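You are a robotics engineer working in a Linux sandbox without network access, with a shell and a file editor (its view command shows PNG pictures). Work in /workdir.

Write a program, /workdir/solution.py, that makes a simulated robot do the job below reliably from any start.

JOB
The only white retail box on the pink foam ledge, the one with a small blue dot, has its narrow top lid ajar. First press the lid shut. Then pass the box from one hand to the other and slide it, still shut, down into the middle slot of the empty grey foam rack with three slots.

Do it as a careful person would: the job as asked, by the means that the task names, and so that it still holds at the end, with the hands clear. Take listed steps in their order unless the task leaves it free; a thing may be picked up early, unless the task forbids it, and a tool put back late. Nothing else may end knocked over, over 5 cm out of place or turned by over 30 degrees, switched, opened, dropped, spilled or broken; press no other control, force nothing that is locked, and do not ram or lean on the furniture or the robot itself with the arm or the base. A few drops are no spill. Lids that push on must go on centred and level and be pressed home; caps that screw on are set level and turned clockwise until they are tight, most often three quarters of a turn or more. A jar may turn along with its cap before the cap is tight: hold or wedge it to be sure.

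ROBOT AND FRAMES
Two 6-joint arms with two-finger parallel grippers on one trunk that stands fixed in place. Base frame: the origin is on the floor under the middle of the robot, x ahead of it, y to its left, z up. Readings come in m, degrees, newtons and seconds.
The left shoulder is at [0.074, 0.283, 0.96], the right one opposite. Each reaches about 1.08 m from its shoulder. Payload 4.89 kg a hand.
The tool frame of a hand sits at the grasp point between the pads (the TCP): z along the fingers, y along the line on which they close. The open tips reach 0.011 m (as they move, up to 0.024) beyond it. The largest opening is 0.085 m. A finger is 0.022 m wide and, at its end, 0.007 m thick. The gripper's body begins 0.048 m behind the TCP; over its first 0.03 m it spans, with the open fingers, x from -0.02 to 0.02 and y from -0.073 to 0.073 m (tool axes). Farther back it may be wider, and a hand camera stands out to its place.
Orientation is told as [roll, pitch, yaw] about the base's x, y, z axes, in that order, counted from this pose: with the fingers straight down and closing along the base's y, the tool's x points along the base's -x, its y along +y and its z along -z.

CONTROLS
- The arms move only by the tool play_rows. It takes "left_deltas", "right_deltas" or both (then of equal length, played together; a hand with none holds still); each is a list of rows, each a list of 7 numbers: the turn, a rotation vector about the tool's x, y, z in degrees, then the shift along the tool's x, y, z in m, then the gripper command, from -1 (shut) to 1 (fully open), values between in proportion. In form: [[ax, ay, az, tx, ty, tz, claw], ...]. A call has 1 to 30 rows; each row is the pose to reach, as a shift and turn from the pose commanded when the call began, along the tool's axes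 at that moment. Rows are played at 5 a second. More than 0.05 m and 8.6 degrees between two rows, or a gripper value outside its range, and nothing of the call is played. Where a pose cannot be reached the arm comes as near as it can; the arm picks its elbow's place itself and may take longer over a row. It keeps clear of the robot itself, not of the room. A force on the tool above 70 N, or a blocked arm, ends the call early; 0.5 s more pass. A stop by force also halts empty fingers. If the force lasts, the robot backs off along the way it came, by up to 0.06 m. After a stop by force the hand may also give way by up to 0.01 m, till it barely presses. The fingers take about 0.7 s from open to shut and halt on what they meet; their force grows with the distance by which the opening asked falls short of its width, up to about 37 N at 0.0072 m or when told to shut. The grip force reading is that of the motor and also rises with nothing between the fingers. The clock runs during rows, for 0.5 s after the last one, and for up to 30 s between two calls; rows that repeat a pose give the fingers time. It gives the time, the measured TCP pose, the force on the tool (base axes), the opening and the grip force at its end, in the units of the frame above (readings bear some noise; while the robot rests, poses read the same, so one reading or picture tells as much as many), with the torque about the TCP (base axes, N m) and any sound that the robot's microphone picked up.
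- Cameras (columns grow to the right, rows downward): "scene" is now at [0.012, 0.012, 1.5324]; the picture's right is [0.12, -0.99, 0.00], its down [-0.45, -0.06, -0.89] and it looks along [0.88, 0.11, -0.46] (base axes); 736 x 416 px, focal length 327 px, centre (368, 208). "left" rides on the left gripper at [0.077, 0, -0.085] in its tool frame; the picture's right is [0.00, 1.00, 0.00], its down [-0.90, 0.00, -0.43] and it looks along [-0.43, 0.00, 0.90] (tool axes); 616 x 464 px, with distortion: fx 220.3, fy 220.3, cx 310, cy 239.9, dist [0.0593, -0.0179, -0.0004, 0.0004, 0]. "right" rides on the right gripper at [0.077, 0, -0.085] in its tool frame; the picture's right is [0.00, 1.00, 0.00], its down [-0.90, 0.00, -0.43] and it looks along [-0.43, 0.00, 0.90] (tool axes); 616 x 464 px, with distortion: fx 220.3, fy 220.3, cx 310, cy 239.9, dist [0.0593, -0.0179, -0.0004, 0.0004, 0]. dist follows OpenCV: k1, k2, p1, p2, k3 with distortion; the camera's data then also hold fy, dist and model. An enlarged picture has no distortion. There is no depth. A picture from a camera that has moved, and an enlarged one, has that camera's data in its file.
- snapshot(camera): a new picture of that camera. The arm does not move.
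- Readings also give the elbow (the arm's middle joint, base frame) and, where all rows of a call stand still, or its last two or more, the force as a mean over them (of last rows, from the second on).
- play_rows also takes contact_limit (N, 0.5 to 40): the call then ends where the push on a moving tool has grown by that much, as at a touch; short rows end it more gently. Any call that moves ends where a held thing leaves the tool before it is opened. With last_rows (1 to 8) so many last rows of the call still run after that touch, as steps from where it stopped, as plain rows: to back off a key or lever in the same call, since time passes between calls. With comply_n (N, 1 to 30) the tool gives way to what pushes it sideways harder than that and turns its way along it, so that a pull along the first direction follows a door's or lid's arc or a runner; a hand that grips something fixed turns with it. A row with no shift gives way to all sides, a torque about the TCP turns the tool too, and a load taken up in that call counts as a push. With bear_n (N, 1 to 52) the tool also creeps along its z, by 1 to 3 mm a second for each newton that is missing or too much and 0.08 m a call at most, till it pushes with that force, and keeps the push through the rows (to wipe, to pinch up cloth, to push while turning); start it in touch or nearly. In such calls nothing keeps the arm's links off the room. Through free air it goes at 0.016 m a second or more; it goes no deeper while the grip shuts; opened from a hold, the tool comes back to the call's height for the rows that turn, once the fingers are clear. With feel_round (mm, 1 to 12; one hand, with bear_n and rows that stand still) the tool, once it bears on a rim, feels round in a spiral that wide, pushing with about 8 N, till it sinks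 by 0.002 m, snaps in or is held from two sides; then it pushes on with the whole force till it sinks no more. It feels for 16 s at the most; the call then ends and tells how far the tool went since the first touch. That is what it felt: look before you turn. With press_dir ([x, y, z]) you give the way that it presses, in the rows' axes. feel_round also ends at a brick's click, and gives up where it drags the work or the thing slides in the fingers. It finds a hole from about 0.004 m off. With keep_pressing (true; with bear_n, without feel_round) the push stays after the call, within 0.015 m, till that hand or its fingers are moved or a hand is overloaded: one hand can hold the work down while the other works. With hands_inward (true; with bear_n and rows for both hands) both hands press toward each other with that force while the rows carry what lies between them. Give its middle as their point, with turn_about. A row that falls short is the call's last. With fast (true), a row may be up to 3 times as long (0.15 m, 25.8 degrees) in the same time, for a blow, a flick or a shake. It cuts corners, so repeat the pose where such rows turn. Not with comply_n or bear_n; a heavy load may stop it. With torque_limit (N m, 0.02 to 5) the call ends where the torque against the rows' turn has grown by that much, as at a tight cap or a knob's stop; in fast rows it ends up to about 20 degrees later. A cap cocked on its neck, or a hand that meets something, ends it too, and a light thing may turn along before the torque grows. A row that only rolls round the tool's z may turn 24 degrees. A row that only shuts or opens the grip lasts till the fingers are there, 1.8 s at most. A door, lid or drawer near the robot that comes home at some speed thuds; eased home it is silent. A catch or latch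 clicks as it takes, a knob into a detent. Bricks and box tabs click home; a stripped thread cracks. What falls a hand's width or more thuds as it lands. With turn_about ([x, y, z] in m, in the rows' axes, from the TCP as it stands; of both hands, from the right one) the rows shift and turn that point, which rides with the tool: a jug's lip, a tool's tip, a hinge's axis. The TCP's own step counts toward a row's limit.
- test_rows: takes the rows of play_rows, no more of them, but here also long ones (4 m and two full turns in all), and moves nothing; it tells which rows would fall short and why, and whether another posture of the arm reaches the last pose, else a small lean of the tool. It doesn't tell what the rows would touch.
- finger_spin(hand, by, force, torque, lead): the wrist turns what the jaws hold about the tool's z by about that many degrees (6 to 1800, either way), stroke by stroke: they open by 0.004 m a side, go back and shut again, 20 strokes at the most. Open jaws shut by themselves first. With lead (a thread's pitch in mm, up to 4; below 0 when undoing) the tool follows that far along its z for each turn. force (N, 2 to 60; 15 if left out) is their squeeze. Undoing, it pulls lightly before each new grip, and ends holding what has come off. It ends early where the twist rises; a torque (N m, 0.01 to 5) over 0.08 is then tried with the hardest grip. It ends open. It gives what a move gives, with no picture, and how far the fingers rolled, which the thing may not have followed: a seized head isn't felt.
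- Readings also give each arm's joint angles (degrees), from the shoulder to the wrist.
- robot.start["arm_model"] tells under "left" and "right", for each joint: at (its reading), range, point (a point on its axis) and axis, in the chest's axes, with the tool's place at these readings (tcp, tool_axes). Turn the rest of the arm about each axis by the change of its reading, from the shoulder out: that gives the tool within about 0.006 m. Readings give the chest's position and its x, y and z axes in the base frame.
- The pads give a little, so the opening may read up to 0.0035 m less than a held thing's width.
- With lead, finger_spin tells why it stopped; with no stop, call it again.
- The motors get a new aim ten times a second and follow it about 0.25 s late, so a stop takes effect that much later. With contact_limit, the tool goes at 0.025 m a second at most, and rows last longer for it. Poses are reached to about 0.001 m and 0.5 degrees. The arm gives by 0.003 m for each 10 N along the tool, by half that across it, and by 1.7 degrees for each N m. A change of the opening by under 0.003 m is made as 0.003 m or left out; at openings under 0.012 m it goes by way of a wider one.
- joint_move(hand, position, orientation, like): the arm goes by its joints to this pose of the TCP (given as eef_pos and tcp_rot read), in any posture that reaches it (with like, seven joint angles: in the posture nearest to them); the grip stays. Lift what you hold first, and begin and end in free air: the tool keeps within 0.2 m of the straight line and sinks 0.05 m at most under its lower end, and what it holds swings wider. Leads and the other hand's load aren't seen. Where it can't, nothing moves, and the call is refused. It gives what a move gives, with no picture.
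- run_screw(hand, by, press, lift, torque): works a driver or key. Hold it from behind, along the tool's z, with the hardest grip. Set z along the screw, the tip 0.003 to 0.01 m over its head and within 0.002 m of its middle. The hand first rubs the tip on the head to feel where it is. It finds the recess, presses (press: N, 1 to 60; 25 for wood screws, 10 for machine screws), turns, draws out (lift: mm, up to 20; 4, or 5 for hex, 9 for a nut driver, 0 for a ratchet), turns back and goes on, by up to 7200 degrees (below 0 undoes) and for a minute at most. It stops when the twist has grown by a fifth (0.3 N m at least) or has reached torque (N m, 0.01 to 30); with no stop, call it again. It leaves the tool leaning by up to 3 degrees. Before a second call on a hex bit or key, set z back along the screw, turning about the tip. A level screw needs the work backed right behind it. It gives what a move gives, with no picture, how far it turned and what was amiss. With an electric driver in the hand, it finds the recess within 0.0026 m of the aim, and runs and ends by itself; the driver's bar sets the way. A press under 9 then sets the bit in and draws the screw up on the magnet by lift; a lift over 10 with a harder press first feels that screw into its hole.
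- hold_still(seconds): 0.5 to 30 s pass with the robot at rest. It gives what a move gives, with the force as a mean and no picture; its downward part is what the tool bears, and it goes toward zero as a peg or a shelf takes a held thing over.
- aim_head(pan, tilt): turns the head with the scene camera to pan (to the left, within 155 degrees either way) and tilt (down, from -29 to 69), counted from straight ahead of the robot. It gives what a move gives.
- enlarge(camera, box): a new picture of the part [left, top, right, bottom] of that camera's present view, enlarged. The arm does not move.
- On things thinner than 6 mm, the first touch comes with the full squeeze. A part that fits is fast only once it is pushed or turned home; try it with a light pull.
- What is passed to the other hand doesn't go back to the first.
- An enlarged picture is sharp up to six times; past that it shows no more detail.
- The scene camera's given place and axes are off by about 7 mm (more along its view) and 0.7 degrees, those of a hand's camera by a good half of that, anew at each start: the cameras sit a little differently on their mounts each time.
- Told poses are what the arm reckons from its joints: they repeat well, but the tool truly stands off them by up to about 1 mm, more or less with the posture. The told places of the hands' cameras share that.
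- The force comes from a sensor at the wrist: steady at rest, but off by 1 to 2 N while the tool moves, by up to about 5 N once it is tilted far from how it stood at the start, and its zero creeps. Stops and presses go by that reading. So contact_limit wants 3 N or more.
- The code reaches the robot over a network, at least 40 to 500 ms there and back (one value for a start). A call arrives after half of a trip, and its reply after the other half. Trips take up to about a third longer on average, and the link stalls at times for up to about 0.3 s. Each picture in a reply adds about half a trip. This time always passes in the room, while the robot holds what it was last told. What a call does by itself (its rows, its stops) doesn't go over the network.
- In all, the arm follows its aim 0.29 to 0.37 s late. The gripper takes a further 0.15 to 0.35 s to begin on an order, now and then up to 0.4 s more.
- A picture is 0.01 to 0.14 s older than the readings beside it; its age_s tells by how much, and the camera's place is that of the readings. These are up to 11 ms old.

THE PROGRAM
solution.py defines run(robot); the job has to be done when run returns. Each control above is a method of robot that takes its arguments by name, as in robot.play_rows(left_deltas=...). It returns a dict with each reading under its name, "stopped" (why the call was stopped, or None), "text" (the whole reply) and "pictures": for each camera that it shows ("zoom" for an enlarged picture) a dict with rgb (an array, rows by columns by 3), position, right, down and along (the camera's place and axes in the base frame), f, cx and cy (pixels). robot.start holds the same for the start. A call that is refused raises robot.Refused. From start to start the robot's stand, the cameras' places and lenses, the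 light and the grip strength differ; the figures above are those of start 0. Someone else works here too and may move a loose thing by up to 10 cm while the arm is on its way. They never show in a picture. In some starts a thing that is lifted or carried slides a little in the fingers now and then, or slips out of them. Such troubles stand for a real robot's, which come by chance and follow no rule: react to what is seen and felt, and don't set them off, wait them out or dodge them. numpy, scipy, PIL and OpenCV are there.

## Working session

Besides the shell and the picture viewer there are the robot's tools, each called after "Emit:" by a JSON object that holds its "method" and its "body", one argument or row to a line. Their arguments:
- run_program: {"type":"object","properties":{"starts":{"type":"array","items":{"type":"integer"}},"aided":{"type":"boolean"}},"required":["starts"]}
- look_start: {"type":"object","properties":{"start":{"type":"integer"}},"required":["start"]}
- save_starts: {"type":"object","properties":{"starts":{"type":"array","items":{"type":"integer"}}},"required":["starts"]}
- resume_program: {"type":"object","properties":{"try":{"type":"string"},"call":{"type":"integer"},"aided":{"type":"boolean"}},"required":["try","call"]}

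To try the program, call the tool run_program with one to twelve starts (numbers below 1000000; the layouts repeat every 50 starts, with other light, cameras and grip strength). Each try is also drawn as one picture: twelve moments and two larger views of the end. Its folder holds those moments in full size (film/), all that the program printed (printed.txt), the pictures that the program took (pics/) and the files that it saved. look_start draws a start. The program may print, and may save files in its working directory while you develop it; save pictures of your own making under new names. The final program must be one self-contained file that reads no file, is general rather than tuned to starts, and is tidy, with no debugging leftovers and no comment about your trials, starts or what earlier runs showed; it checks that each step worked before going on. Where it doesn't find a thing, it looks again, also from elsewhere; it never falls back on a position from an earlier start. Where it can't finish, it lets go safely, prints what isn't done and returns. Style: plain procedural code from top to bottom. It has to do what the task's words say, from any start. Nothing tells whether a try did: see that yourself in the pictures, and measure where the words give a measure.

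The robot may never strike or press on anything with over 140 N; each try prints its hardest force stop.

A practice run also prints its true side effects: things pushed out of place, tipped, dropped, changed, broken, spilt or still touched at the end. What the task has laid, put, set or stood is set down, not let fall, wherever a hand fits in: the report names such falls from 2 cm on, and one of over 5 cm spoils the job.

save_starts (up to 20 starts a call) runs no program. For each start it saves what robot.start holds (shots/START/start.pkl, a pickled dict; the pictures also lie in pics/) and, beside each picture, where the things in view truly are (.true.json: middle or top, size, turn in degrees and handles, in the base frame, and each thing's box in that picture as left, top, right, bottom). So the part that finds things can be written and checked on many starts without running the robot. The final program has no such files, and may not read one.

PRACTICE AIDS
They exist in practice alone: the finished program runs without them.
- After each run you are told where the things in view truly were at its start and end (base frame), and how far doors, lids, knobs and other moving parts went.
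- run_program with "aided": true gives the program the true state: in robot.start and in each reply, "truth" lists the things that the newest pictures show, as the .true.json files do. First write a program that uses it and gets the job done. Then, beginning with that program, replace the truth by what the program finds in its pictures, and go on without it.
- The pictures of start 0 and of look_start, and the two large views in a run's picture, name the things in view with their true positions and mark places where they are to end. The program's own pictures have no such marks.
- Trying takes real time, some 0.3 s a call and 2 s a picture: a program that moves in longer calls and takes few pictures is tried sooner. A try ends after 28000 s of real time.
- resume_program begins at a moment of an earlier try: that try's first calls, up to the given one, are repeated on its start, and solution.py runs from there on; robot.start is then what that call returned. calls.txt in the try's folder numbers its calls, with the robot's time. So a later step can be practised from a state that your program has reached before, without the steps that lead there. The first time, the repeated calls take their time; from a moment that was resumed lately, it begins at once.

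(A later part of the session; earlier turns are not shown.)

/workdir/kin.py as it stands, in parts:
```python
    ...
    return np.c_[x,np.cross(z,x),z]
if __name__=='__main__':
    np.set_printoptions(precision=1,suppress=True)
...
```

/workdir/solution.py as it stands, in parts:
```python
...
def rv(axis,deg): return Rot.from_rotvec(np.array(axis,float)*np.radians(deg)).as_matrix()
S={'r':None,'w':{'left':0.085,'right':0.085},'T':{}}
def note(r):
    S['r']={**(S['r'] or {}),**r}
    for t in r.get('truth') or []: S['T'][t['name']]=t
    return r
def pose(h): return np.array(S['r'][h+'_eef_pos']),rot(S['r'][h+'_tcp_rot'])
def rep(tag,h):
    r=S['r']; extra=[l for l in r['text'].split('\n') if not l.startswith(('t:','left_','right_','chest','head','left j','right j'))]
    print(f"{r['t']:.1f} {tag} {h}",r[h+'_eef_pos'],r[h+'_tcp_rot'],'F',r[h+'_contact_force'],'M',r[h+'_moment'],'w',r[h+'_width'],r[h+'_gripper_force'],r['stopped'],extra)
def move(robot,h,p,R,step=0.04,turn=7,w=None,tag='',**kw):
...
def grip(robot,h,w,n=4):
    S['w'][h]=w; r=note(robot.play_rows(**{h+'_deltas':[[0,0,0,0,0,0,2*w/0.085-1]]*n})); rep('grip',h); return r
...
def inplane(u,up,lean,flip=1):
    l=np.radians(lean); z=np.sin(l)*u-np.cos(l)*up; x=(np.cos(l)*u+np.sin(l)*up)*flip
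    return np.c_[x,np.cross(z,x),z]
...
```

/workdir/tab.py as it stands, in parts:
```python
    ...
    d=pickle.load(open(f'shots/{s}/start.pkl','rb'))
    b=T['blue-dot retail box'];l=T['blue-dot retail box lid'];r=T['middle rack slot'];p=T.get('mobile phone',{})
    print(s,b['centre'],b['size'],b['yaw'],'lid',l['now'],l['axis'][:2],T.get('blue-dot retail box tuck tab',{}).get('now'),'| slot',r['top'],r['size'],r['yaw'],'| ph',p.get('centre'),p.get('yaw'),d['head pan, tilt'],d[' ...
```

```bash
cd /workdir/runs/005_start0; grep -v "rack" printed.txt | sed "s/blue-dot retail //; s/'name': //; s/'centre': //" | cut -c1-260; ls pics | grep png | tr '\n' ' '
```

```text
[-0.9511 -0.309   0.    ]
4.3 above left [0.9016, 0.1583, 0.9891] [-20.0, 0.0, 18.1] F [0.2, -0.3, 0.0] M [0.02, 0.01, -0.02] w 0.0 29.6 None []
   T {'box', [0.906, 0.158, 0.812], 'yaw': -72.0, 'tilt': 0, 'foot_top_z': [0.75, 0.875]}
   T {'box lid', [0.907, 0.158, 0.88], 'now': 23.3}
5.7 hover left [0.9018, 0.1583, 0.9194] [-20.0, 0.0, 18.1] F [0.3, 0.1, 0.6] M [-0.01, 0.04, -0.03] w 0.0 30.3 None []
   T {'box', [0.906, 0.158, 0.812], 'yaw': -72.0, 'tilt': 0, 'foot_top_z': [0.75, 0.875]}
   T {'box lid', [0.907, 0.158, 0.88], 'now': 23.3}
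7.0 press 0.012 left [0.9017, 0.1582, 0.9113] [-20.0, 0.1, 18.1] F [0.9, -0.1, 1.0] M [0.03, 0.13, -0.06] w 0.0 29.9 None []
   T {'box', [0.906, 0.158, 0.812], 'yaw': -72.0, 'tilt': 0, 'foot_top_z': [0.75, 0.875]}
   T {'box lid', [0.907, 0.158, 0.88], 'now': 23.3}
8.1 press 0.010 left [0.9019, 0.1585, 0.9095] [-20.0, 0.0, 18.1] F [0.4, 0.1, 0.2] M [-0.03, 0.05, -0.04] w 0.0 30.0 None []
   T {'box', [0.906, 0.158, 0.812], 'yaw': -72.0, 'tilt': 0, 'foot_top_z': [0.75, 0.875]}
   T {'box lid', [0.907, 0.158, 0.88], 'now': 23.3}
9.1 press 0.008 left [0.9018, 0.1583, 0.908] [-20.0, 0.0, 18.1] F [-0.3, -0.7, 1.6] M [0.07, -0.01, 0.0] w 0.0 29.0 None []
   T {'box', [0.906, 0.158, 0.813], 'yaw': -72.0, 'tilt': 0, 'foot_top_z': [0.75, 0.875]}
   T {'box lid', [0.907, 0.158, 0.88], 'now': 21.2}
10.2 press 0.006 left [0.9016, 0.1585, 0.9059] [-20.0, 0.0, 18.1] F [0.4, -0.5, 1.2] M [0.04, 0.07, -0.04] w 0.0 29.8 None []
   T {'box', [0.906, 0.158, 0.813], 'yaw': -72.0, 'tilt': 0, 'foot_top_z': [0.75, 0.875]}
   T {'box lid', [0.908, 0.159, 0.879], 'now': 15.1}
11.3 press 0.004 left [0.9015, 0.1584, 0.9039] [-20.0, 0.0, 18.1] F [0.2, 0.2, 0.8] M [-0.03, 0.05, -0.05] w 0.0 29.8 None []
   T {'box', [0.906, 0.158, 0.813], 'yaw': -72.0, 'tilt': 1, 'foot_top_z': [0.75, 0.875]}
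   T {'box lid', [0.908, 0.159, 0.878], 'now': 9.4}
12.3 press 0.002 left [0.9015, 0.1584, 0.9018] [-20.0, 0.0, 18.1] F [0.7, 0.1, 1.1] M [-0.02, 0.11, -0.06] w 0.0 29.8 None []
   T {'box', [0.906, 0.158, 0.813], 'yaw': -72.0, 'tilt': 0, 'foot_top_z': [0.75, 0.875]}
   T {'box lid', [0.907, 0.158, 0.877], 'now': 4.8}
13.4 press 0.000 left [0.9016, 0.1582, 0.8999] [-20.0, 0.0, 18.1] F [0.3, -0.1, 1.4] M [0.0, 0.06, -0.04] w 0.0 30.1 None ['heard: thud, thud']
   T {'box', [0.906, 0.158, 0.812], 'yaw': -72.0, 'tilt': 0, 'foot_top_z': [0.75, 0.875]}
   T {'box lid', [0.906, 0.158, 0.876], 'now': -0.0}
14.5 press -0.002 left [0.9016, 0.1582, 0.8996] [-20.1, 0.0, 18.1] F [0.5, -0.4, 4.3] M [0.0, 0.09, -0.06] w 0.0 29.5 None []
   T {'box', [0.906, 0.158, 0.812], 'yaw': -72.0, 'tilt': 0, 'foot_top_z': [0.75, 0.875]}
   T {'box lid', [0.906, 0.158, 0.876], 'now': -0.0}
15.6 press -0.004 left [0.9014, 0.1583, 0.8991] [-20.1, -0.1, 18.1] F [0.1, 0.1, 7.3] M [-0.06, 0.07, -0.06] w 0.0 30.0 None []
   T {'box', [0.906, 0.158, 0.812], 'yaw': -72.0, 'tilt': 0, 'foot_top_z': [0.75, 0.875]}
   T {'box lid', [0.907, 0.158, 0.876], 'now': -0.0}
16.7 press -0.006 left [0.9015, 0.1584, 0.899] [-20.2, -0.1, 18.1] F [-0.5, 0.4, 10.8] M [-0.12, 0.06, -0.06] w 0.0 29.6 None []
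   T {'box', [0.906, 0.158, 0.812], 'yaw': -72.0, 'tilt': 0, 'foot_top_z': [0.75, 0.875]}
   T {'box lid', [0.907, 0.158, 0.876], 'now': -0.0}
17.7 press -0.008 left [0.9016, 0.1584, 0.8988] [-20.3, -0.2, 18.1] F [-1.3, 0.0, 14.4] M [-0.1, 0.06, -0.05] w 0.0 29.7 None []
   T {'box', [0.906, 0.158, 0.812], 'yaw': -72.0, 'tilt': 0, 'foot_top_z': [0.75, 0.875]}
   T {'box lid', [0.907, 0.158, 0.876], 'now': -0.0}
18.8 press -0.010 left [0.9017, 0.1585, 0.8988] [-20.3, -0.2, 18.1] F [-1.5, 0.0, 15.5] M [-0.13, 0.07, -0.06] w 0.0 30.3 None []
   T {'box', [0.906, 0.158, 0.812], 'yaw': -72.0, 'tilt': 0, 'foot_top_z': [0.75, 0.875]}
   T {'box lid', [0.907, 0.158, 0.876], 'now': -0.0}
19.9 press -0.012 left [0.9019, 0.1586, 0.8987] [-20.4, -0.3, 18.1] F [-1.9, -0.1, 19.2] M [-0.1, 0.11, -0.06] w 0.0 29.9 None []
   T {'box', [0.906, 0.158, 0.812], 'yaw': -72.0, 'tilt': 0, 'foot_top_z': [0.75, 0.875]}
   T {'box lid', [0.907, 0.158, 0.876], 'now': -0.0}
22.7 up left [0.9017, 0.1579, 0.958] [-19.6, 0.2, 17.7] F [0.4, 0.6, 0.5] M [-0.08, 0.06, -0.04] w 0.0 29.7 None []
   T {'box', [0.906, 0.158, 0.812], 'yaw': -72.0, 'tilt': 0, 'foot_top_z': [0.75, 0.875]}
   T {'box lid', [0.907, 0.158, 0.876], 'now': -0.0}
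26.8 pre0 left [0.8689, 0.2706, 0.942] [0.4, 60.0, 108.3] F [0.8, -0.1, 1.6] M [0.13, 0.06, -0.13] w 0.07 0.1 None []
27.9 pre left [0.8692, 0.2706, 0.8725] [0.1, 60.1, 108.4] F [0.8, 0.4, 2.0] M [0.11, 0.11, -0.17] w 0.0696 0.0 None []
   T {'box', [0.906, 0.158, 0.812], 'yaw': -72.0, 'tilt': 0, 'foot_top_z': [0.75, 0.875]}
   T {'box lid', [0.907, 0.158, 0.876], 'now': -0.0}
30.0 in left [0.8886, 0.2132, 0.8367] [-0.3, 60.0, 107.6] F [-0.1, 0.5, 1.3] M [0.03, 0.01, -0.06] w 0.0696 0.1 None []
32.2 grip left [0.8886, 0.2133, 0.8367] [-0.3, 60.0, 107.6] F [0.7, 0.9, 1.4] M [0.01, 0.03, -0.12] w 0.0248 10.1 None []
   T {'box', [0.907, 0.158, 0.813], 'yaw': -72.0, 'tilt': 0, 'foot_top_z': [0.75, 0.875]}
   T {'box lid', [0.907, 0.158, 0.876], 'now': -0.0}
34.2 lift left [0.8884, 0.2132, 0.8767] [-0.3, 59.9, 107.6] F [0.9, 0.4, -0.2] M [0.01, 0.07, -0.18] w 0.0244 9.5 None []
   T {'box', [0.907, 0.158, 0.853], 'yaw': -72.0, 'tilt': 0, 'foot_top_z': [0.79, 0.915]}
   T {'box lid', [0.907, 0.158, 0.916], 'now': -0.0}
36.0 lift left [0.8884, 0.2131, 0.907] [-0.3, 59.9, 107.6] F [0.0, 0.4, 0.6] M [0.11, 0.02, -0.08] w 0.0244 9.4 None []
38.9 carry left [0.8947, 0.0087, 0.9076] [0.6, 60.0, 90.7] F [-0.1, 0.5, 0.6] M [0.13, -0.06, -0.03] w 0.0244 9.1 None []
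   T {'box', [0.895, -0.048, 0.881], 'yaw': -90.0, 'tilt': 2, 'foot_top_z': [0.816, 0.946]}
   T {'box lid', [0.896, -0.05, 0.944], 'now': -0.0}
42.8 pre right [0.895, -0.1314, 0.9915] [0.0, -35.1, 90.1] F [0.1, 0.0, 0.8] M [-0.02, -0.03, 0.01] w 0.0604 0.0 None []
   T {'box', [0.895, -0.048, 0.881], 'yaw': -90.0, 'tilt': 2, 'foot_top_z': [0.816, 0.946]}
   T {'box lid', [0.896, -0.05, 0.944], 'now': -0.0}
45.0 in right [0.8954, -0.0845, 0.9249] [0.1, -35.1, 89.9] F [-0.1, 0.3, 1.2] M [-0.08, -0.05, 0.0] w 0.0604 0.1 None []
47.2 grip right [0.8954, -0.0845, 0.9248] [0.1, -35.1, 89.9] F [-0.4, 0.2, 1.0] M [-0.07, -0.1, -0.03] w 0.0244 6.6 None []
47.2  left [0.8947, 0.0079, 0.9075] [0.5, 60.0, 90.7] F [0.1, 1.1, 0.7] M [0.13, -0.06, -0.07] w 0.0244 8.9 None []
   T {'box', [0.895, -0.048, 0.881], 'yaw': -90.0, 'tilt': 2, 'foot_top_z': [0.816, 0.946]}
   T {'box lid', [0.896, -0.05, 0.944], 'now': -0.0}
49.6 grip left [0.8947, 0.0079, 0.9074] [0.6, 60.0, 90.7] F [0.4, 0.6, 1.6] M [0.11, -0.06, -0.08] w 0.06 0.0 None []
49.6  right [0.8954, -0.0844, 0.9246] [0.1, -35.1, 89.9] F [-0.3, 0.0, 0.9] M [-0.08, -0.08, -0.02] w 0.0248 7.2 None []
51.4 back left [0.8946, 0.0946, 0.9578] [0.5, 60.1, 90.7] F [0.3, 0.0, 1.7] M [0.16, -0.06, -0.06] w 0.06 0.0 None []
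   T {'box', [0.895, -0.048, 0.88], 'yaw': -90.0, 'tilt': 2, 'foot_top_z': [0.815, 0.946]}
   T {'box lid', [0.896, -0.05, 0.944], 'now': -0.0}
53.8 hover right [0.9247, -0.1355, 0.9042] [4.5, -34.6, 87.3] F [0.5, 0.5, 0.3] M [-0.08, 0.03, 0.05] w 0.0248 7.2 None []
54.8 hover right [0.9248, -0.1352, 0.9025] [5.2, -35.0, 86.9] F [0.7, 0.2, 0.5] M [-0.06, 0.04, 0.06] w 0.0248 7.1 None []
   T {'box', [0.921, -0.099, 0.859], 'yaw': -90.0, 'tilt': 5, 'foot_top_z': [0.793, 0.925]}
   T {'box lid', [0.927, -0.101, 0.922], 'now': -0.0}
57.6 down right [0.924, -0.1357, 0.8878] [5.0, -35.1, 87.2] F [0.6, 0.1, 0.8] M [-0.07, 0.03, 0.06] w 0.0244 9.7 stopped in row 6 (right hand): the force on the tool changed by as much as was asked; the commanded pose now lies on the row's line, as far along a
   T {'box', [0.921, -0.098, 0.846], 'yaw': -90.0, 'tilt': 8, 'foot_top_z': [0.774, 0.918]}
   T {'box lid', [0.926, -0.105, 0.909], 'now': -0.0}
59.8 grip right [0.9239, -0.1348, 0.8879] [5.0, -35.1, 87.3] F [1.1, -0.2, 0.6] M [0.02, 0.08, 0.1] w 0.06 0.1 None []
61.7 back right [0.9294, -0.1923, 0.9695] [5.0, -35.1, 87.3] F [0.0, 1.0, 0.5] M [-0.12, -0.04, 0.01] w 0.06 0.1 None []
   T {'box', [0.921, -0.102, 0.839], 'yaw': -91.0, 'tilt': 12, 'foot_top_z': [0.761, 0.917]}
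   T {'box lid', [0.926, -0.115, 0.901], 'now': -0.0}
000_left.png 000_right.png 000_scene.png 002_scene.png 004_left.png 005_zoom.png 007_scene.png 008_zoom.png 010_left.png 012_left.png 014_left.png 016_left.png 019_left.png 021_left.png 023_left.png 025_left.png 027_left.png 030_left.png 032_left.png 034_left.png 036_left.png 037_scene.png 038_zoom.png 040_scene.png 041_zoom.png 042_left.png 043_zoom.png 047_left.png 048_zoom.png 051_left.png 052_zoom.png 055_scene.png 056_zoom.png 059_scene.png 060_zoom.png 062_right.png 063_zoom.png 067_scene.png 068_zoom.png 071_left.png 072_zoom.png 076_right.png 077_zoom.png 078_left.png 079_zoom.png 080_scene.png 081_zoom.png 083_scene.png 084_zoom.png 087_scene.png 088_zoom.png 
```

View /workdir/runs/005_start0/film.png

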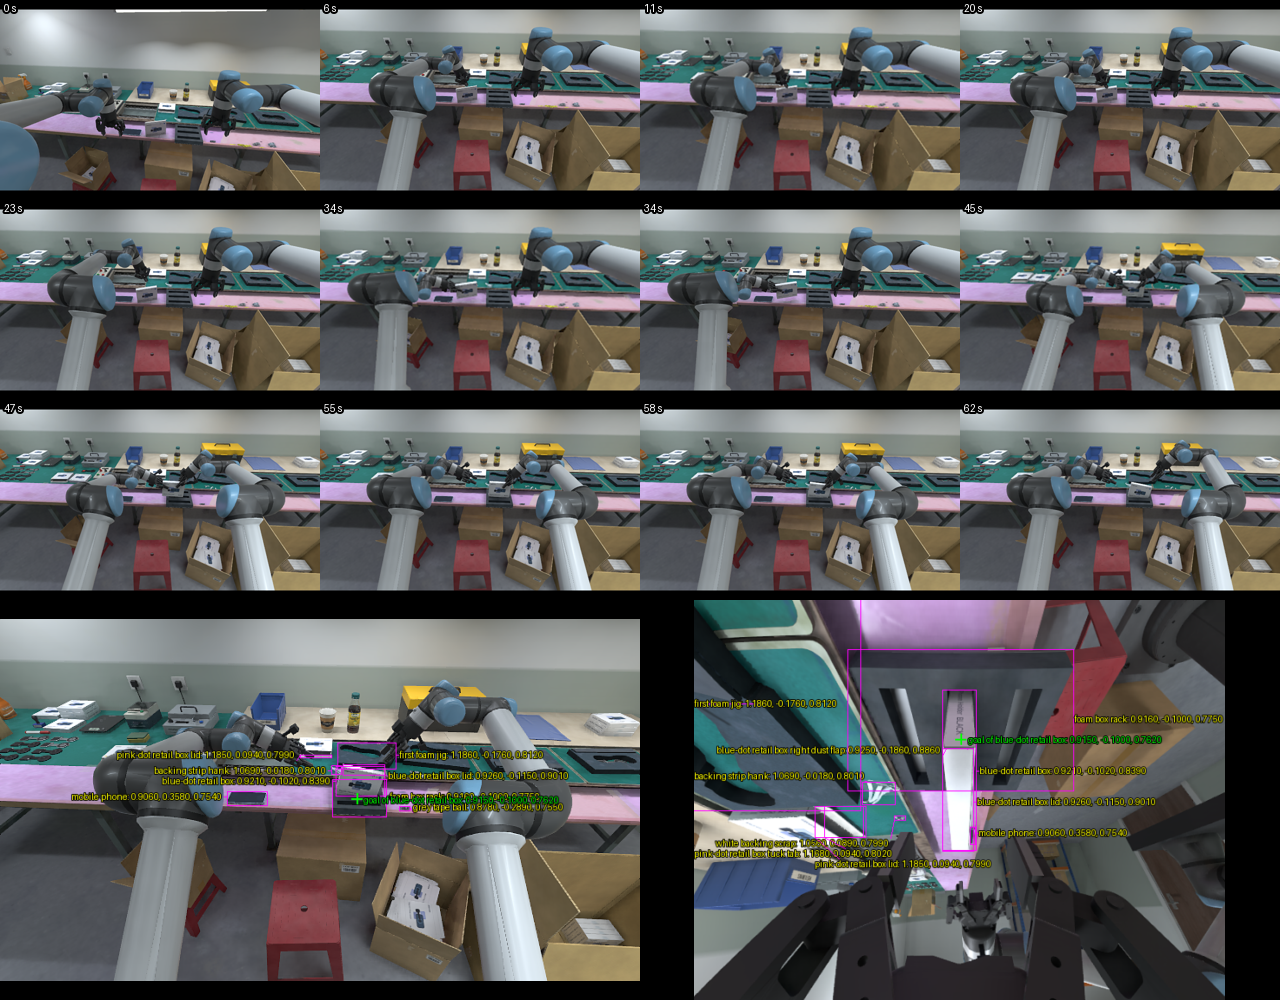

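```bash
cd /workdir; cat > mont.py <<'E'
import sys,cv2,numpy as np,os
def mont(files,out,cols=2,W=736,H=464):
    ims=[]
    for f in files:
        im=cv2.imread(f) if isinstance(f,str) else f[1]
        name=f if isinstance(f,str) else f[0]
        s=min(W/im.shape[1],H/im.shape[0]); im=cv2.resize(im,None,fx=s,fy=s,interpolation=cv2.INTER_AREA) if s!=1 else im
        c=np.zeros((H,W,3),np.uint8); c[:im.shape[0],:im.shape[1]]=im[:H,:W]
        cv2.putText(c,name[-34:],(3,14),0,0.45,(0,255,255),1); ims.append(c)
    while len(ims)%cols: ims.append(np.zeros((H,W,3),np.uint8))
    cv2.imwrite(out,np.vstack([np.hstack(ims[i:i+cols]) for i in range(0,len(ims),cols)]))
if __name__=='__main__':
    import glob
    d=sys.argv[1]; mont([glob.glob(f'{d}/pics/{int(n):03d}_*.png')[0] for n in sys.argv[2:]],'/tmp/m.png')
E
python3 mont.py runs/005_start0 5 8 41 43 48 52; cp /tmp/m.png /tmp/m1.png; python3 mont.py runs/005_start0 63 68 76 79 81 88
```

```text
(no output)
```

View /tmp/m1.png

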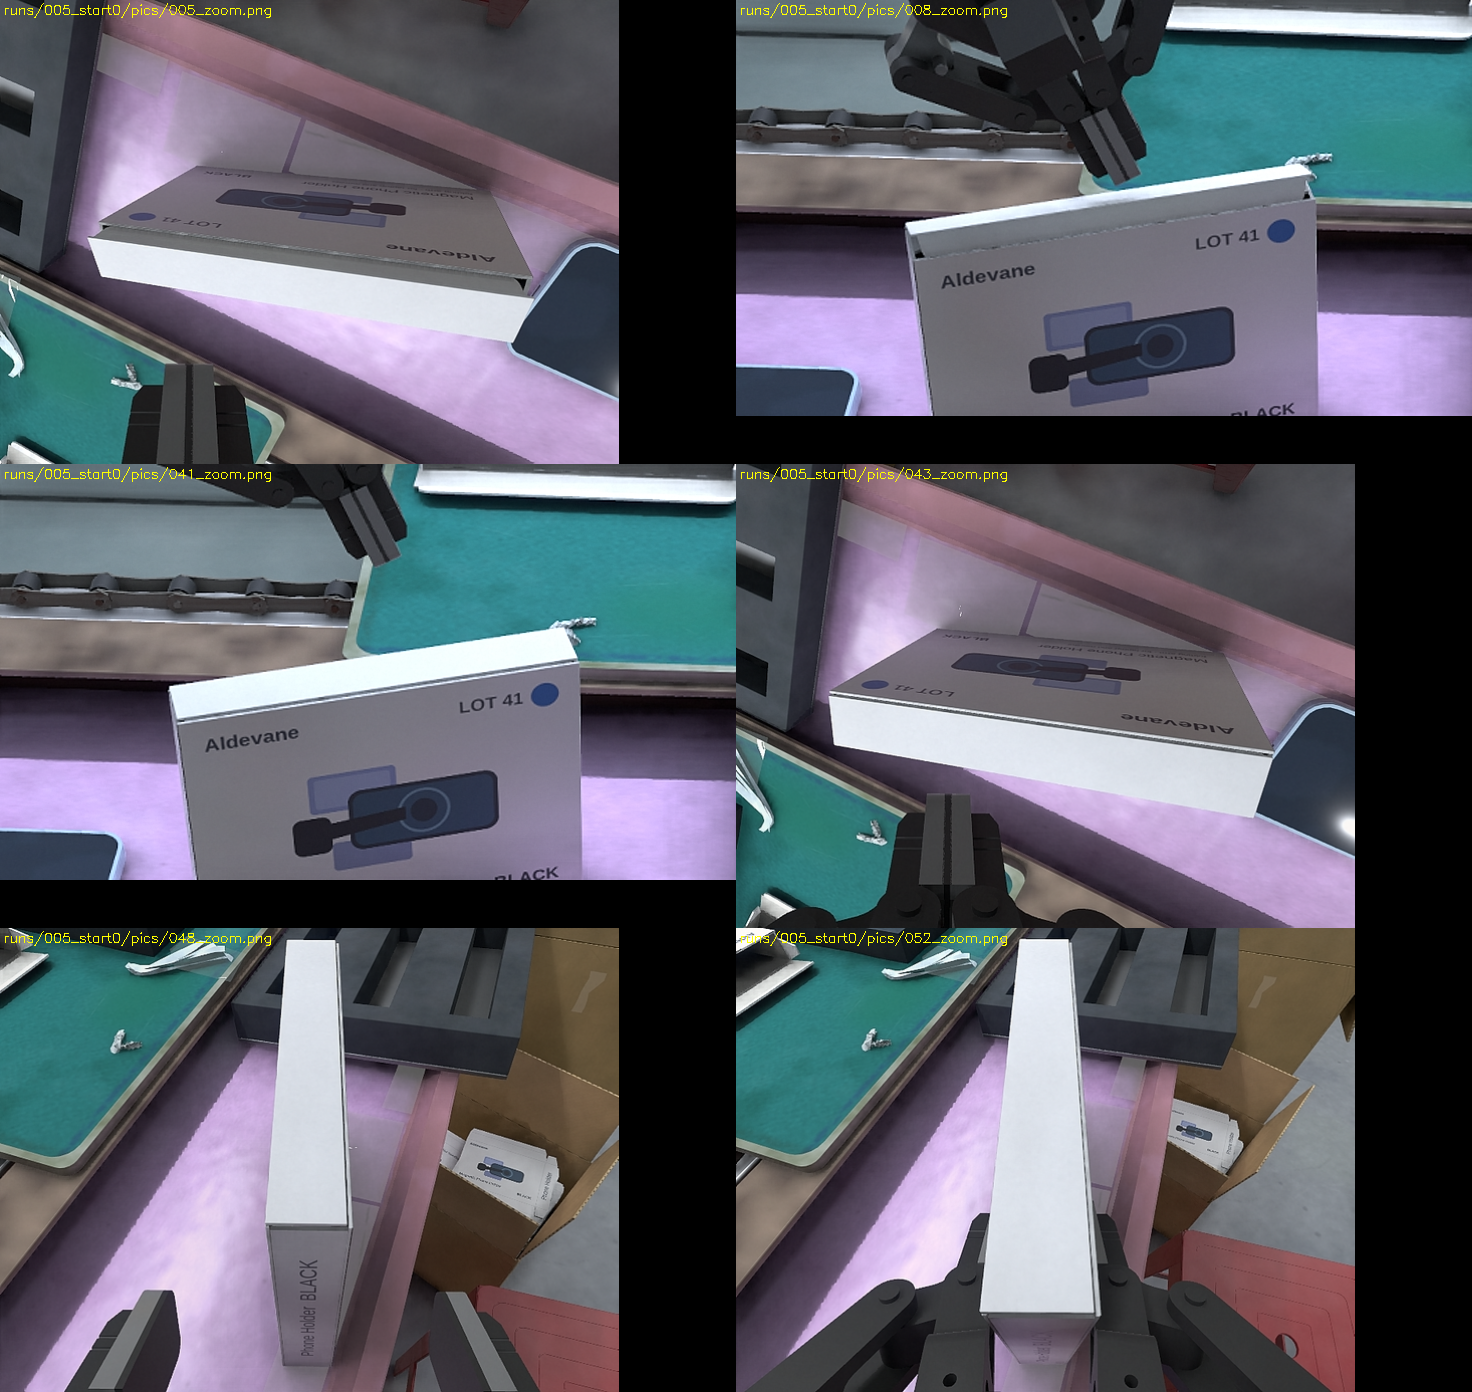

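View /tmp/m.png

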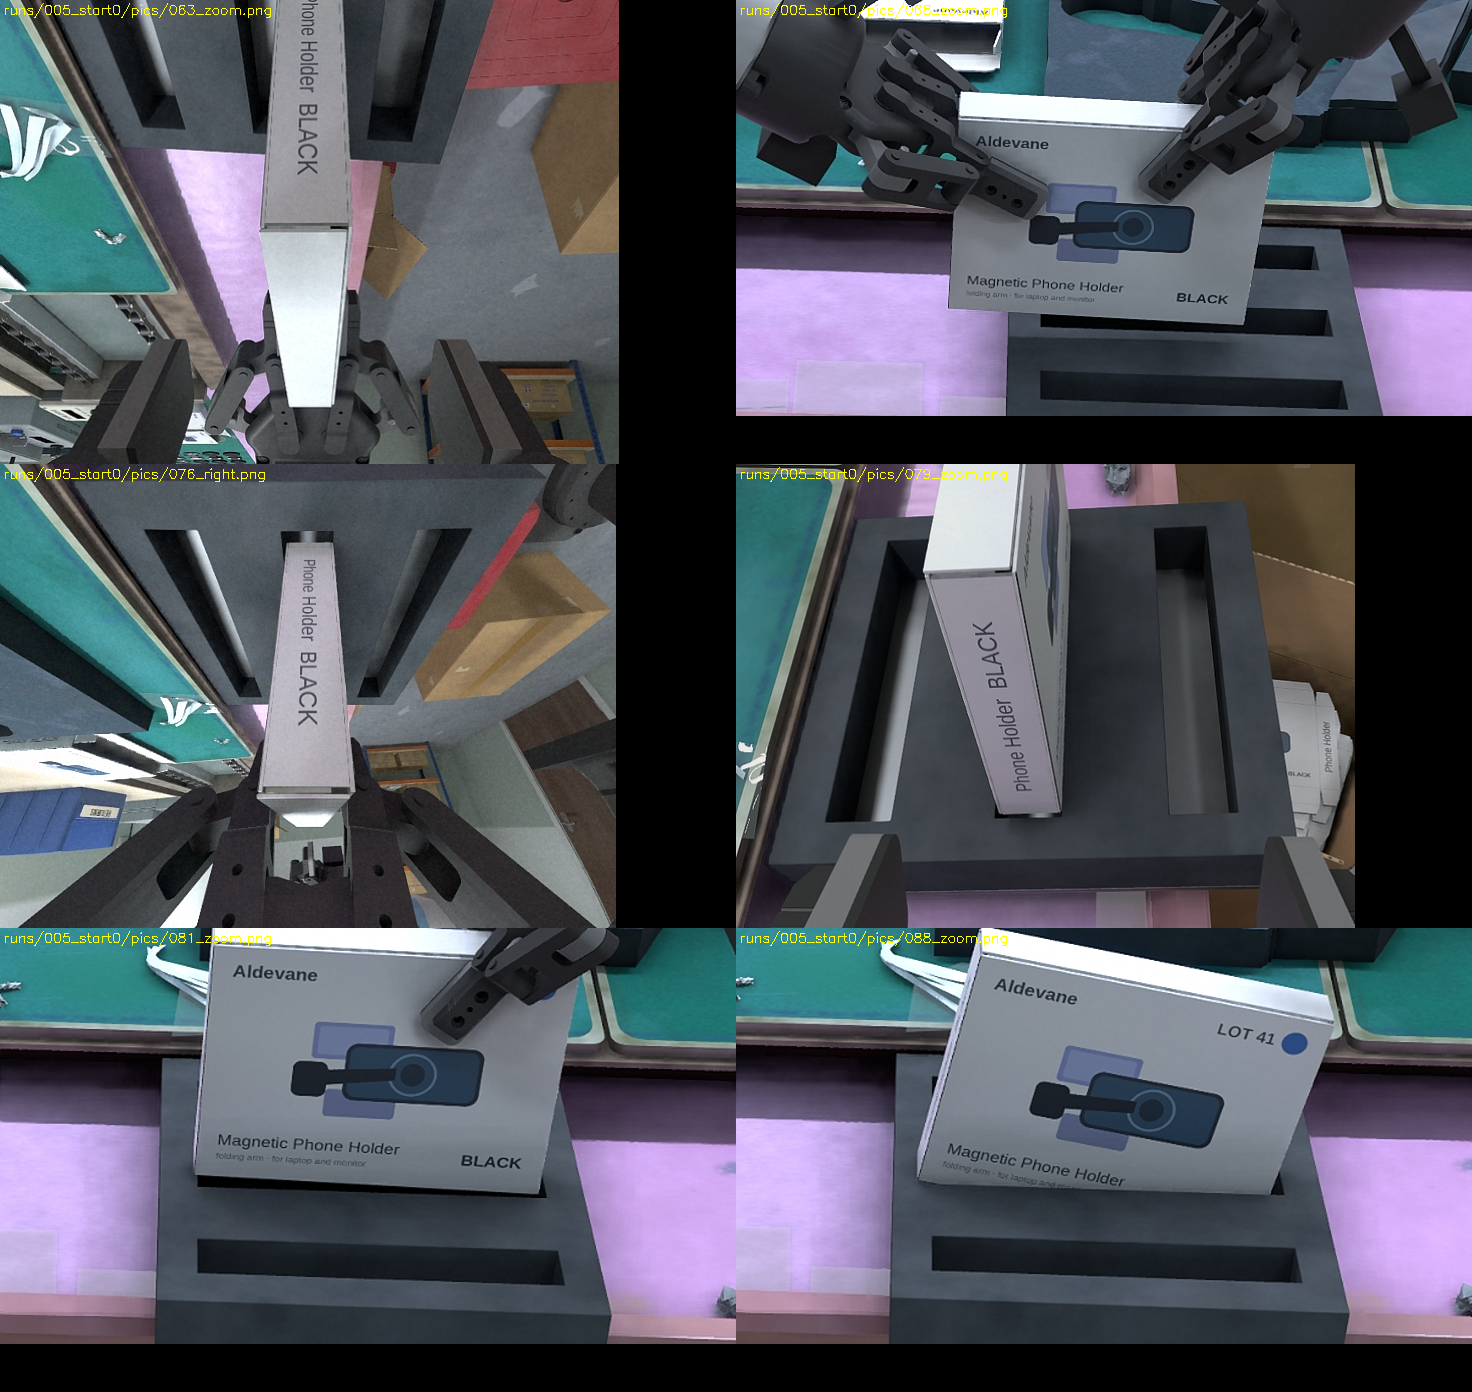

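```bash
cd /workdir; cat lib_motion.txt > solution.py; cat >> solution.py <<'E'
def look(robot):
    note(robot.snapshot(camera='scene')); B=S['T']['blue-dot retail box']; L=S['T']['blue-dot retail box lid']; K=S['T'].get('foam box rack',{})
    print('      T',B['centre'],B['yaw'],B['tilt'],'lid',L['now'],L['centre'],'rack',K.get('centre'),K.get('yaw'))
    c=np.array(B['centre']); u=rv(UP,B['yaw'])[:,0]; return c,u,np.cross(u,UP),c+UP*0.0625
def run(robot):
    note(robot.start)
    W=[0.020,0.018,0.0][int(abs(robot.start['left_eef_pos'][0])*1e4)%3]; print('W',W)
    note(robot.aim_head(pan=3,tilt=40))
    c,u,n,top=look(robot)
    Rp=rv(n,20)@np.c_[n,-u,-UP]
    tip=Rp@np.array([0,0.007,0.024])
    move(robot,'left',top+n*0.004+UP*0.09-tip,Rp,w=0,tag='above')
    c,u,n,top=look(robot); Rp=rv(n,20)@np.c_[n,-u,-UP]
    move(robot,'left',top+n*0.004+UP*0.02-tip,Rp,tag='hover')
    c,u,n,top=look(robot); Rp=rv(n,20)@np.c_[n,-u,-UP]
    move(robot,'left',top+n*0.004+UP*0.02-tip,Rp,tag='hover')
    move(robot,'left',top+n*0.004-UP*0.012-tip,Rp,step=0.002,tag='press',contact_limit=10)
    look(robot)
    move(robot,'left',top+n*0.004+UP*0.06-tip,Rp,step=0.01,tag='up')
    c,u,n,top=look(robot)
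    Rg=inplane(u,UP,60); g=c-u*0.055+UP*0.025
    move(robot,'left',g-Rg[:,2]*0.07+UP*0.07,Rg,w=0.07,tag='pre0')
    move(robot,'left',g-Rg[:,2]*0.07,Rg,tag='pre')
    c,u,n,top=look(robot)
    Rg=inplane(u,UP,60); g=c-u*0.055+UP*0.025
    move(robot,'left',g-Rg[:,2]*0.07,Rg,tag='pre')
    move(robot,'left',g,Rg,step=0.015,tag='in')
    grip(robot,'left',W,1)
    look(robot)
    move(robot,'left',g+UP*0.07,pose('left')[1],step=0.01,tag='lift')
    look(robot)
    sl=np.array(S['T']['middle rack slot']['top'])
    u=np.array([0,-1.,0]); c=np.array([sl[0],sl[1]+0.03,0.81+0.0625+0.01]); Rg=inplane(u,UP,60)
    move(robot,'left',c-u*0.055+UP*0.025,Rg,step=0.02,turn=4,tag='carry')
    look(robot)
    Rr=inplane(u,UP,-35); gr=c+u*0.035+UP*0.043
    move(robot,'right',gr-Rr[:,2]*0.08,Rr,w=0.06,tag='pre')
    c=look(robot)[0]; gr=c+u*0.035+UP*0.043
    move(robot,'right',gr,Rr,step=0.015,tag='in')
    grip(robot,'right',W,1); rep('','left')
    look(robot)
    grip(robot,'left',0.06,1); rep('','right')
    p,R=pose('left'); move(robot,'left',p-R[:,2]*0.1,R,step=0.02,tag='back')
    look(robot)
    up=rv([0,1,0],4)@UP; Rr=inplane(u,up,-35); gr=sl+up*(0.0625+0.043)+u*0.035
    move(robot,'right',gr+up*0.036,Rr,step=0.01,turn=3,tag='hover')
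    move(robot,'right',gr+up*0.036,Rr,step=0.01,turn=3,tag='hover')
    look(robot)
    move(robot,'right',gr-up*0.005,Rr,step=0.004,tag='down',contact_limit=6)
    look(robot)
    grip(robot,'right',0.06,1)
    p,R=pose('right'); move(robot,'right',p-R[:,2]*0.1,R,step=0.02,tag='back')
    look(robot)
E
```

```text
(no output)
```

Emit:
{"method": "run_program", "body": {
  "starts": [1,2,3,4,5,6,7,8,9,10],
  "aided": true
}}

```text
start 1: the program ran to its end; ended at 57 s after 38 calls; force stops 0; side effects: none; picture: runs/006_start1/film.png
truly, at the start (base frame, m): blue-dot retail box lid middle [0.857, 0.208, 0.88], turned to 23.3 degrees (shut 0.0, open 110.0); blue-dot retail box middle [0.856, 0.208, 0.812], turned -72.0 degrees; middle rack slot top [0.865, -0.05, 0.762], turned -90.0 degrees; blue-dot retail box tuck tab middle [0.846, 0.205, 0.878], turned to 103.0 degrees (shut 90.0, open 22.0)
truly, at the end (base frame, m): blue-dot retail box lid middle [0.985, 0.118, 0.837], turned to -0.0 degrees (shut 0.0, open 110.0); blue-dot retail box middle [0.929, 0.101, 0.814], turned -81.0 degrees; middle rack slot top [0.865, -0.05, 0.762], turned -90.0 degrees; foam box rack middle [0.866, -0.05, 0.775], turned -90.0 degrees; blue-dot retail box tuck tab middle [0.974, 0.119, 0.844], turned to 87.9 degrees (shut 90.0, open 22.0); grey tape ball middle [0.828, -0.239, 0.755], turned -90.0 degrees; backing strip hank middle [1.019, 0.032, 0.801], turned -90.0 degrees; white backing scrap middle [0.996, -0.342, 0.799], turned -90.0 degrees; mobile phone middle [0.856, 0.408, 0.754], turned -89.0 degrees; first foam jig middle [1.136, -0.126, 0.812], turned -90.0 degrees; pink-dot retail box tuck tab middle [1.118, 0.144, 0.802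], turned to 16.0 degrees (shut 90.0, open 22.0); pink-dot retail box right dust flap middle [1.14, 0.224, 0.809], turned to 80.0 degrees (shut 0.0, open 90.0); pink-dot retail box lid middle [1.135, 0.144, 0.799], turned to 84.4 degrees (shut 0.0, open 110.0); first green pallet middle [1.131, 0.033, 0.794], slid to 0.0 (shut 0.0, open 0.343); pink-dot retail box left dust flap middle [1.137, 0.064, 0.809], turned to 80.0 degrees (shut 0.0, open 90.0); yellow film scrap middle [0.797, -0.457, 0.767], turned -90.0 degrees
truly, parts that move: blue-dot retail box lid turns from 0 (shut) to 110 (open) degrees: 23.3 at the start, -0 to 23.3 on the way, -0 at the end; blue-dot retail box tuck tab turns from 90 (shut) to 22 (open) degrees: 103 at the start, 87.9 to 103 on the way, 87.9 at the end; pink-dot retail box tuck tab turns from 90 (shut) to 22 (open) degrees: 16 at the start, 16 to 16 on the way, 16 at the end; pink-dot retail box lid turns from 0 (shut) to 110 (open) degrees: 84.4 at the start, 84.4 to 84.4 on the way, 84.4 at the end; first green pallet slides from 0 (shut) to 343 (open) mm: -0 at the start, -0 to -0 on the way, 0 at the end; second green pallet slides from 0 (shut) to 343 (open) mm: 0 at the start, 0 to 0 on the way, 0 at the end; pink-dot retail box right dust flap turns from 0 (shut) to 90 (open) degrees: 80 at the start, 80 to 80 on the way, 80 at the end; pink-dot retail box left dust flap turns from 0 (shut) to 90 (open) degrees: 80 at the start, 80 to 80 on the way, 80 at the end
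8.4 carry left [0.8533, 0.1334, 0.9069] [-0.2, 60.1, 97.3] F [-0.2, 5.9, 2.0] M [-0.17, 0.03, -0.07] w 0.0205 0.0 stopped in row 7 (left hand): the held thing left the tool; the commanded pose is now the measured one ['stopped in row 7 (left hand): the held thing left the tool; the commanded pose is now the measured one']
      T [0.854, 0.157, 0.812] -78.0 0 lid -0.0 [0.855, 0.157, 0.876] rack [0.866, -0.05, 0.775] -90.0
32.3 pre right [0.8653, -0.101, 0.9914] [-0.1, -34.8, 90.2] F [0.1, 0.4, 0.1] M [-0.02, 0.01, 0.01] w 0.0604 0.0 None []
      T [0.854, 0.157, 0.812] -78.0 0 lid -0.0 [0.855, 0.157, 0.876] rack [0.866, -0.05, 0.775] -90.0
36.9 in right [0.8538, 0.1223, 0.8559] [0.1, -35.2, 90.0] F [0.2, 0.2, 0.7] M [-0.08, 0.01, 0.0] w 0.0604 0.2 None []
39.3 grip right [0.8538, 0.1225, 0.8561] [-0.2, -35.4, 90.0] F [-1.7, -0.1, 2.3] M [0.06, -0.01, -0.05] w 0.0247 9.6 None []
39.3  left [0.8533, 0.1337, 0.9079] [-0.4, 60.2, 97.2] F [1.3, 5.7, 3.3] M [-0.15, -0.04, 0.08] w 0.0205 0.1 None []
      T [0.854, 0.157, 0.812] -91.0 0 lid -0.0 [0.855, 0.157, 0.876] rack [0.866, -0.05, 0.775] -90.0
41.1 grip left [0.8527, 0.1328, 0.9074] [-0.4, 60.1, 97.1] F [0.2, 5.4, 1.6] M [-0.16, 0.05, -0.13] w 0.0604 0.0 None []
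41.1  right [0.8537, 0.1231, 0.8561] [0.2, -35.3, 89.7] F [-1.3, 2.0, 3.1] M [-0.04, 0.04, -0.07] w 0.0247 10.1 None []
43.2 back left [0.842, 0.2194, 0.9572] [-0.4, 60.1, 97.1] F [0.3, 5.6, 1.1] M [-0.25, 0.04, -0.13] w 0.0608 0.1 None []
      T [0.854, 0.157, 0.813] -91.0 0 lid -0.0 [0.856, 0.157, 0.876] rack [0.866, -0.05, 0.775] -90.0
48.6 hover right [0.8752, -0.0856, 0.9036] [4.7, -34.7, 87.5] F [0.4, 0.6, -0.8] M [-0.14, 0.06, 0.02] w 0.0243 9.7 None []
49.6 hover right [0.8752, -0.0844, 0.9032] [4.8, -35.1, 86.9] F [0.2, 0.9, -0.5] M [-0.2, 0.02, 0.0] w 0.0243 9.6 None []
      T [0.876, -0.036, 0.908] -99.0 67 lid -0.0 [0.878, -0.094, 0.932] rack [0.866, -0.05, 0.775] -90.0
52.8 down right [0.872, -0.0855, 0.8619] [4.8, -35.0, 87.5] F [-0.3, 0.5, -0.5] M [-0.12, -0.02, -0.03] w 0.0243 9.3 None []
      T [0.872, -0.037, 0.867] -99.0 67 lid -0.0 [0.875, -0.095, 0.891] rack [0.866, -0.05, 0.775] -90.0
54.6 grip right [0.872, -0.0855, 0.8621] [4.8, -35.0, 87.5] F [-0.1, 0.6, 0.0] M [-0.04, 0.01, -0.01] w 0.06 0.0 None []
56.6 back right [0.878, -0.1423, 0.9443] [4.8, -35.0, 87.5] F [-0.3, 0.9, -0.3] M [-0.06, 0.0, -0.05] w 0.06 0.2 None []
      T [0.929, 0.101, 0.814] -81.0 68 lid -0.0 [0.985, 0.118, 0.837] rack [0.866, -0.05, 0.775] -90.0

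start 2: the program ran to its end; ended at 46 s after 38 calls; force stops 0; side effects: none; picture: runs/006_start2/film.png
truly, at the start (base frame, m): blue-dot retail box lid middle [0.807, 0.158, 0.88], turned to 23.3 degrees (shut 0.0, open 110.0); blue-dot retail box middle [0.806, 0.158, 0.812], turned -72.0 degrees; middle rack slot top [0.815, -0.1, 0.762], turned -90.0 degrees; blue-dot retail box left dust flap middle [0.783, 0.227, 0.876], turned to 13.4 degrees (shut 0.0, open 90.0); grey tape ball middle [0.778, -0.289, 0.755], turned -90.0 degrees; foam box rack middle [0.816, -0.1, 0.775], turned -90.0 degrees; blue-dot retail box tuck tab middle [0.796, 0.155, 0.878], turned to 103.0 degrees (shut 90.0, open 22.0); mobile phone middle [0.806, 0.358, 0.754], turned -89.0 degrees; yellow film scrap middle [0.752, -0.425, 0.765], turned -90.0 degrees
truly, at the end (base frame, m): blue-dot retail box lid middle [0.827, -0.099, 0.888], turned to 5.2 degrees (shut 0.0, open 110.0); blue-dot retail box middle [0.821, -0.099, 0.824], turned -91.0 degrees; middle rack slot top [0.815, -0.1, 0.762], turned -90.0 degrees; blue-dot retail box right dust flap middle [0.825, -0.172, 0.886], turned to 3.6 degrees (shut 0.0, open 90.0); blue-dot retail box tuck tab middle [0.815, -0.099, 0.884], turned to 95.3 degrees (shut 90.0, open 22.0); blue-dot retail box left dust flap middle [0.827, -0.027, 0.886], turned to 3.6 degrees (shut 0.0, open 90.0); foam box rack middle [0.816, -0.1, 0.775], turned -90.0 degrees; white backing scrap middle [0.956, 0.089, 0.799], turned -90.0 degrees; grey tape ball middle [0.778, -0.289, 0.755], turned -90.0 degrees; backing strip hank middle [0.969, -0.018, 0.801], turned -90.0 degrees; white backing scrap middle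 [0.964, -0.358, 0.8], turned -90.0 degrees; first foam jig middle [1.086, -0.176, 0.812], turned -90.0 degrees; pink-dot retail box tuck tab middle [1.068, 0.094, 0.802], turned to 16.0 degrees (shut 90.0, open 22.0); pink-dot retail box lid middle [1.085, 0.094, 0.799], turned to 84.4 degrees (shut 0.0, open 110.0); pink-dot retail box left dust flap middle [1.087, 0.014, 0.809], turned to 80.0 degrees (shut 0.0, open 90.0); first green pallet middle [1.081, -0.017, 0.794], slid to -0.0 (shut 0.0, open 0.343)
truly, parts that move: blue-dot retail box lid turns from 0 (shut) to 110 (open) degrees: 23.3 at the start, -0 to 23.3 on the way, 5.2 at the end; blue-dot retail box left dust flap turns from 0 (shut) to 90 (open) degrees: 13.4 at the start, 0.8 to 13.4 on the way, 3.6 at the end; blue-dot retail box tuck tab turns from 90 (shut) to 22 (open) degrees: 103 at the start, 87.9 to 103 on the way, 95.3 at the end; pink-dot retail box tuck tab turns from 90 (shut) to 22 (open) degrees: 16 at the start, 16 to 16 on the way, 16 at the end; pink-dot retail box right dust flap turns from 0 (shut) to 90 (open) degrees: 80 at the start, 80 to 80 on the way, 80 at the end; pink-dot retail box lid turns from 0 (shut) to 110 (open) degrees: 84.4 at the start, 84.4 to 84.4 on the way, 84.4 at the end; pink-dot retail box left dust flap turns from 0 (shut) to 90 (open) degrees: 80 at the start, 80 to 80 on the way, 80 at the end; first green pallet slides from 0 (shut) to 343 (open) mm: -0 at the start, -0 to -0 on the way, -0 at the end
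0239 22.5 None []
      T [0.816, -0.071, 0.885] -90.0 1 lid 4.0 [0.816, -0.07, 0.949] rack [0.816, -0.1, 0.775] -90.0
30.3 pre right [0.815, -0.1508, 0.9915] [0.0, -35.0, 90.1] F [0.5, -0.3, -0.3] M [0.08, 0.06, 0.08] w 0.0604 0.0 None []
      T [0.816, -0.071, 0.885] -90.0 1 lid 5.1 [0.816, -0.07, 0.949] rack [0.816, -0.1, 0.775] -90.0
32.2 in right [0.8157, -0.1055, 0.9275] [0.1, -35.0, 90.0] F [1.0, -0.4, -0.6] M [0.11, 0.11, 0.13] w 0.0604 0.0 None []
33.9 grip right [0.8154, -0.1055, 0.9272] [0.2, -35.0, 90.2] F [-1.1, -0.7, -0.3] M [0.1, 0.14, 0.25] w 0.0232 20.2 None []
33.9  left [0.8154, -0.0149, 0.9083] [-1.0, 60.1, 89.2] F [4.2, 0.0, -0.6] M [0.12, 0.09, -0.34] w 0.0236 21.8 None []
      T [0.816, -0.071, 0.885] -90.0 1 lid 5.7 [0.816, -0.07, 0.949] rack [0.816, -0.1, 0.775] -90.0
35.5 grip left [0.8155, -0.0149, 0.9084] [0.0, 60.1, 90.1] F [2.4, -0.2, 0.0] M [-0.02, 0.12, -0.29] w 0.0604 0.0 None []
35.5  right [0.8158, -0.1054, 0.9271] [0.1, -34.9, 90.0] F [0.4, -0.3, -0.7] M [0.08, 0.04, 0.08] w 0.0236 21.7 None []
37.3 back left [0.815, 0.0718, 0.9583] [0.0, 60.2, 90.1] F [2.4, -0.1, -0.2] M [-0.05, 0.09, -0.31] w 0.0604 0.2 None []
      T [0.817, -0.071, 0.884] -90.0 1 lid 5.5 [0.817, -0.07, 0.949] rack [0.816, -0.1, 0.775] -90.0
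38.9 hover right [0.825, -0.1355, 0.9036] [4.7, -34.9, 87.4] F [0.3, 0.2, -0.2] M [-0.05, 0.04, 0.09] w 0.0236 21.7 None []
39.8 hover right [0.8249, -0.1354, 0.9034] [4.7, -34.9, 87.3] F [0.4, 0.3, -0.1] M [-0.06, 0.06, 0.09] w 0.0236 21.2 None []
      T [0.823, -0.1, 0.861] -90.0 3 lid 5.5 [0.827, -0.1, 0.925] rack [0.816, -0.1, 0.775] -90.0
42.9 down right [0.8223, -0.1351, 0.8669] [5.3, -35.2, 86.6] F [0.8, -0.2, 0.2] M [0.03, 0.06, 0.1] w 0.0236 22.0 stopped in row 11 (right hand): the force on the tool changed by as much as was asked; the commanded pose now lies on the row's line, as far along as the tool got ["stopped in row 11 (right hand): the force on the tool changed by as much as was asked; the commanded pose now lies on the row's line, as far along as the tool got"]
      T [0.82, -0.1, 0.825] -91.0 4 lid 5.4 [0.825, -0.1, 0.889] rack [0.816, -0.1, 0.775] -90.0
44.5 grip right [0.8224, -0.1341, 0.8669] [5.3, -35.2, 86.6] F [0.6, -0.1, -0.6] M [0.05, 0.07, 0.08] w 0.06 0.0 None []
46.3 back right [0.828, -0.1919, 0.9478] [5.3, -35.2, 86.6] F [0.6, -0.1, -1.3] M [0.12, 0.1, 0.09] w 0.06 0.1 None []
      T [0.821, -0.099, 0.824] -91.0 4 lid 5.2 [0.827, -0.099, 0.888] rack [0.816, -0.1, 0.775] -90.0

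start 3: the program ran to its end; ended at 51 s after 38 calls; force stops 0; side effects: none; picture: runs/006_start3/film.png
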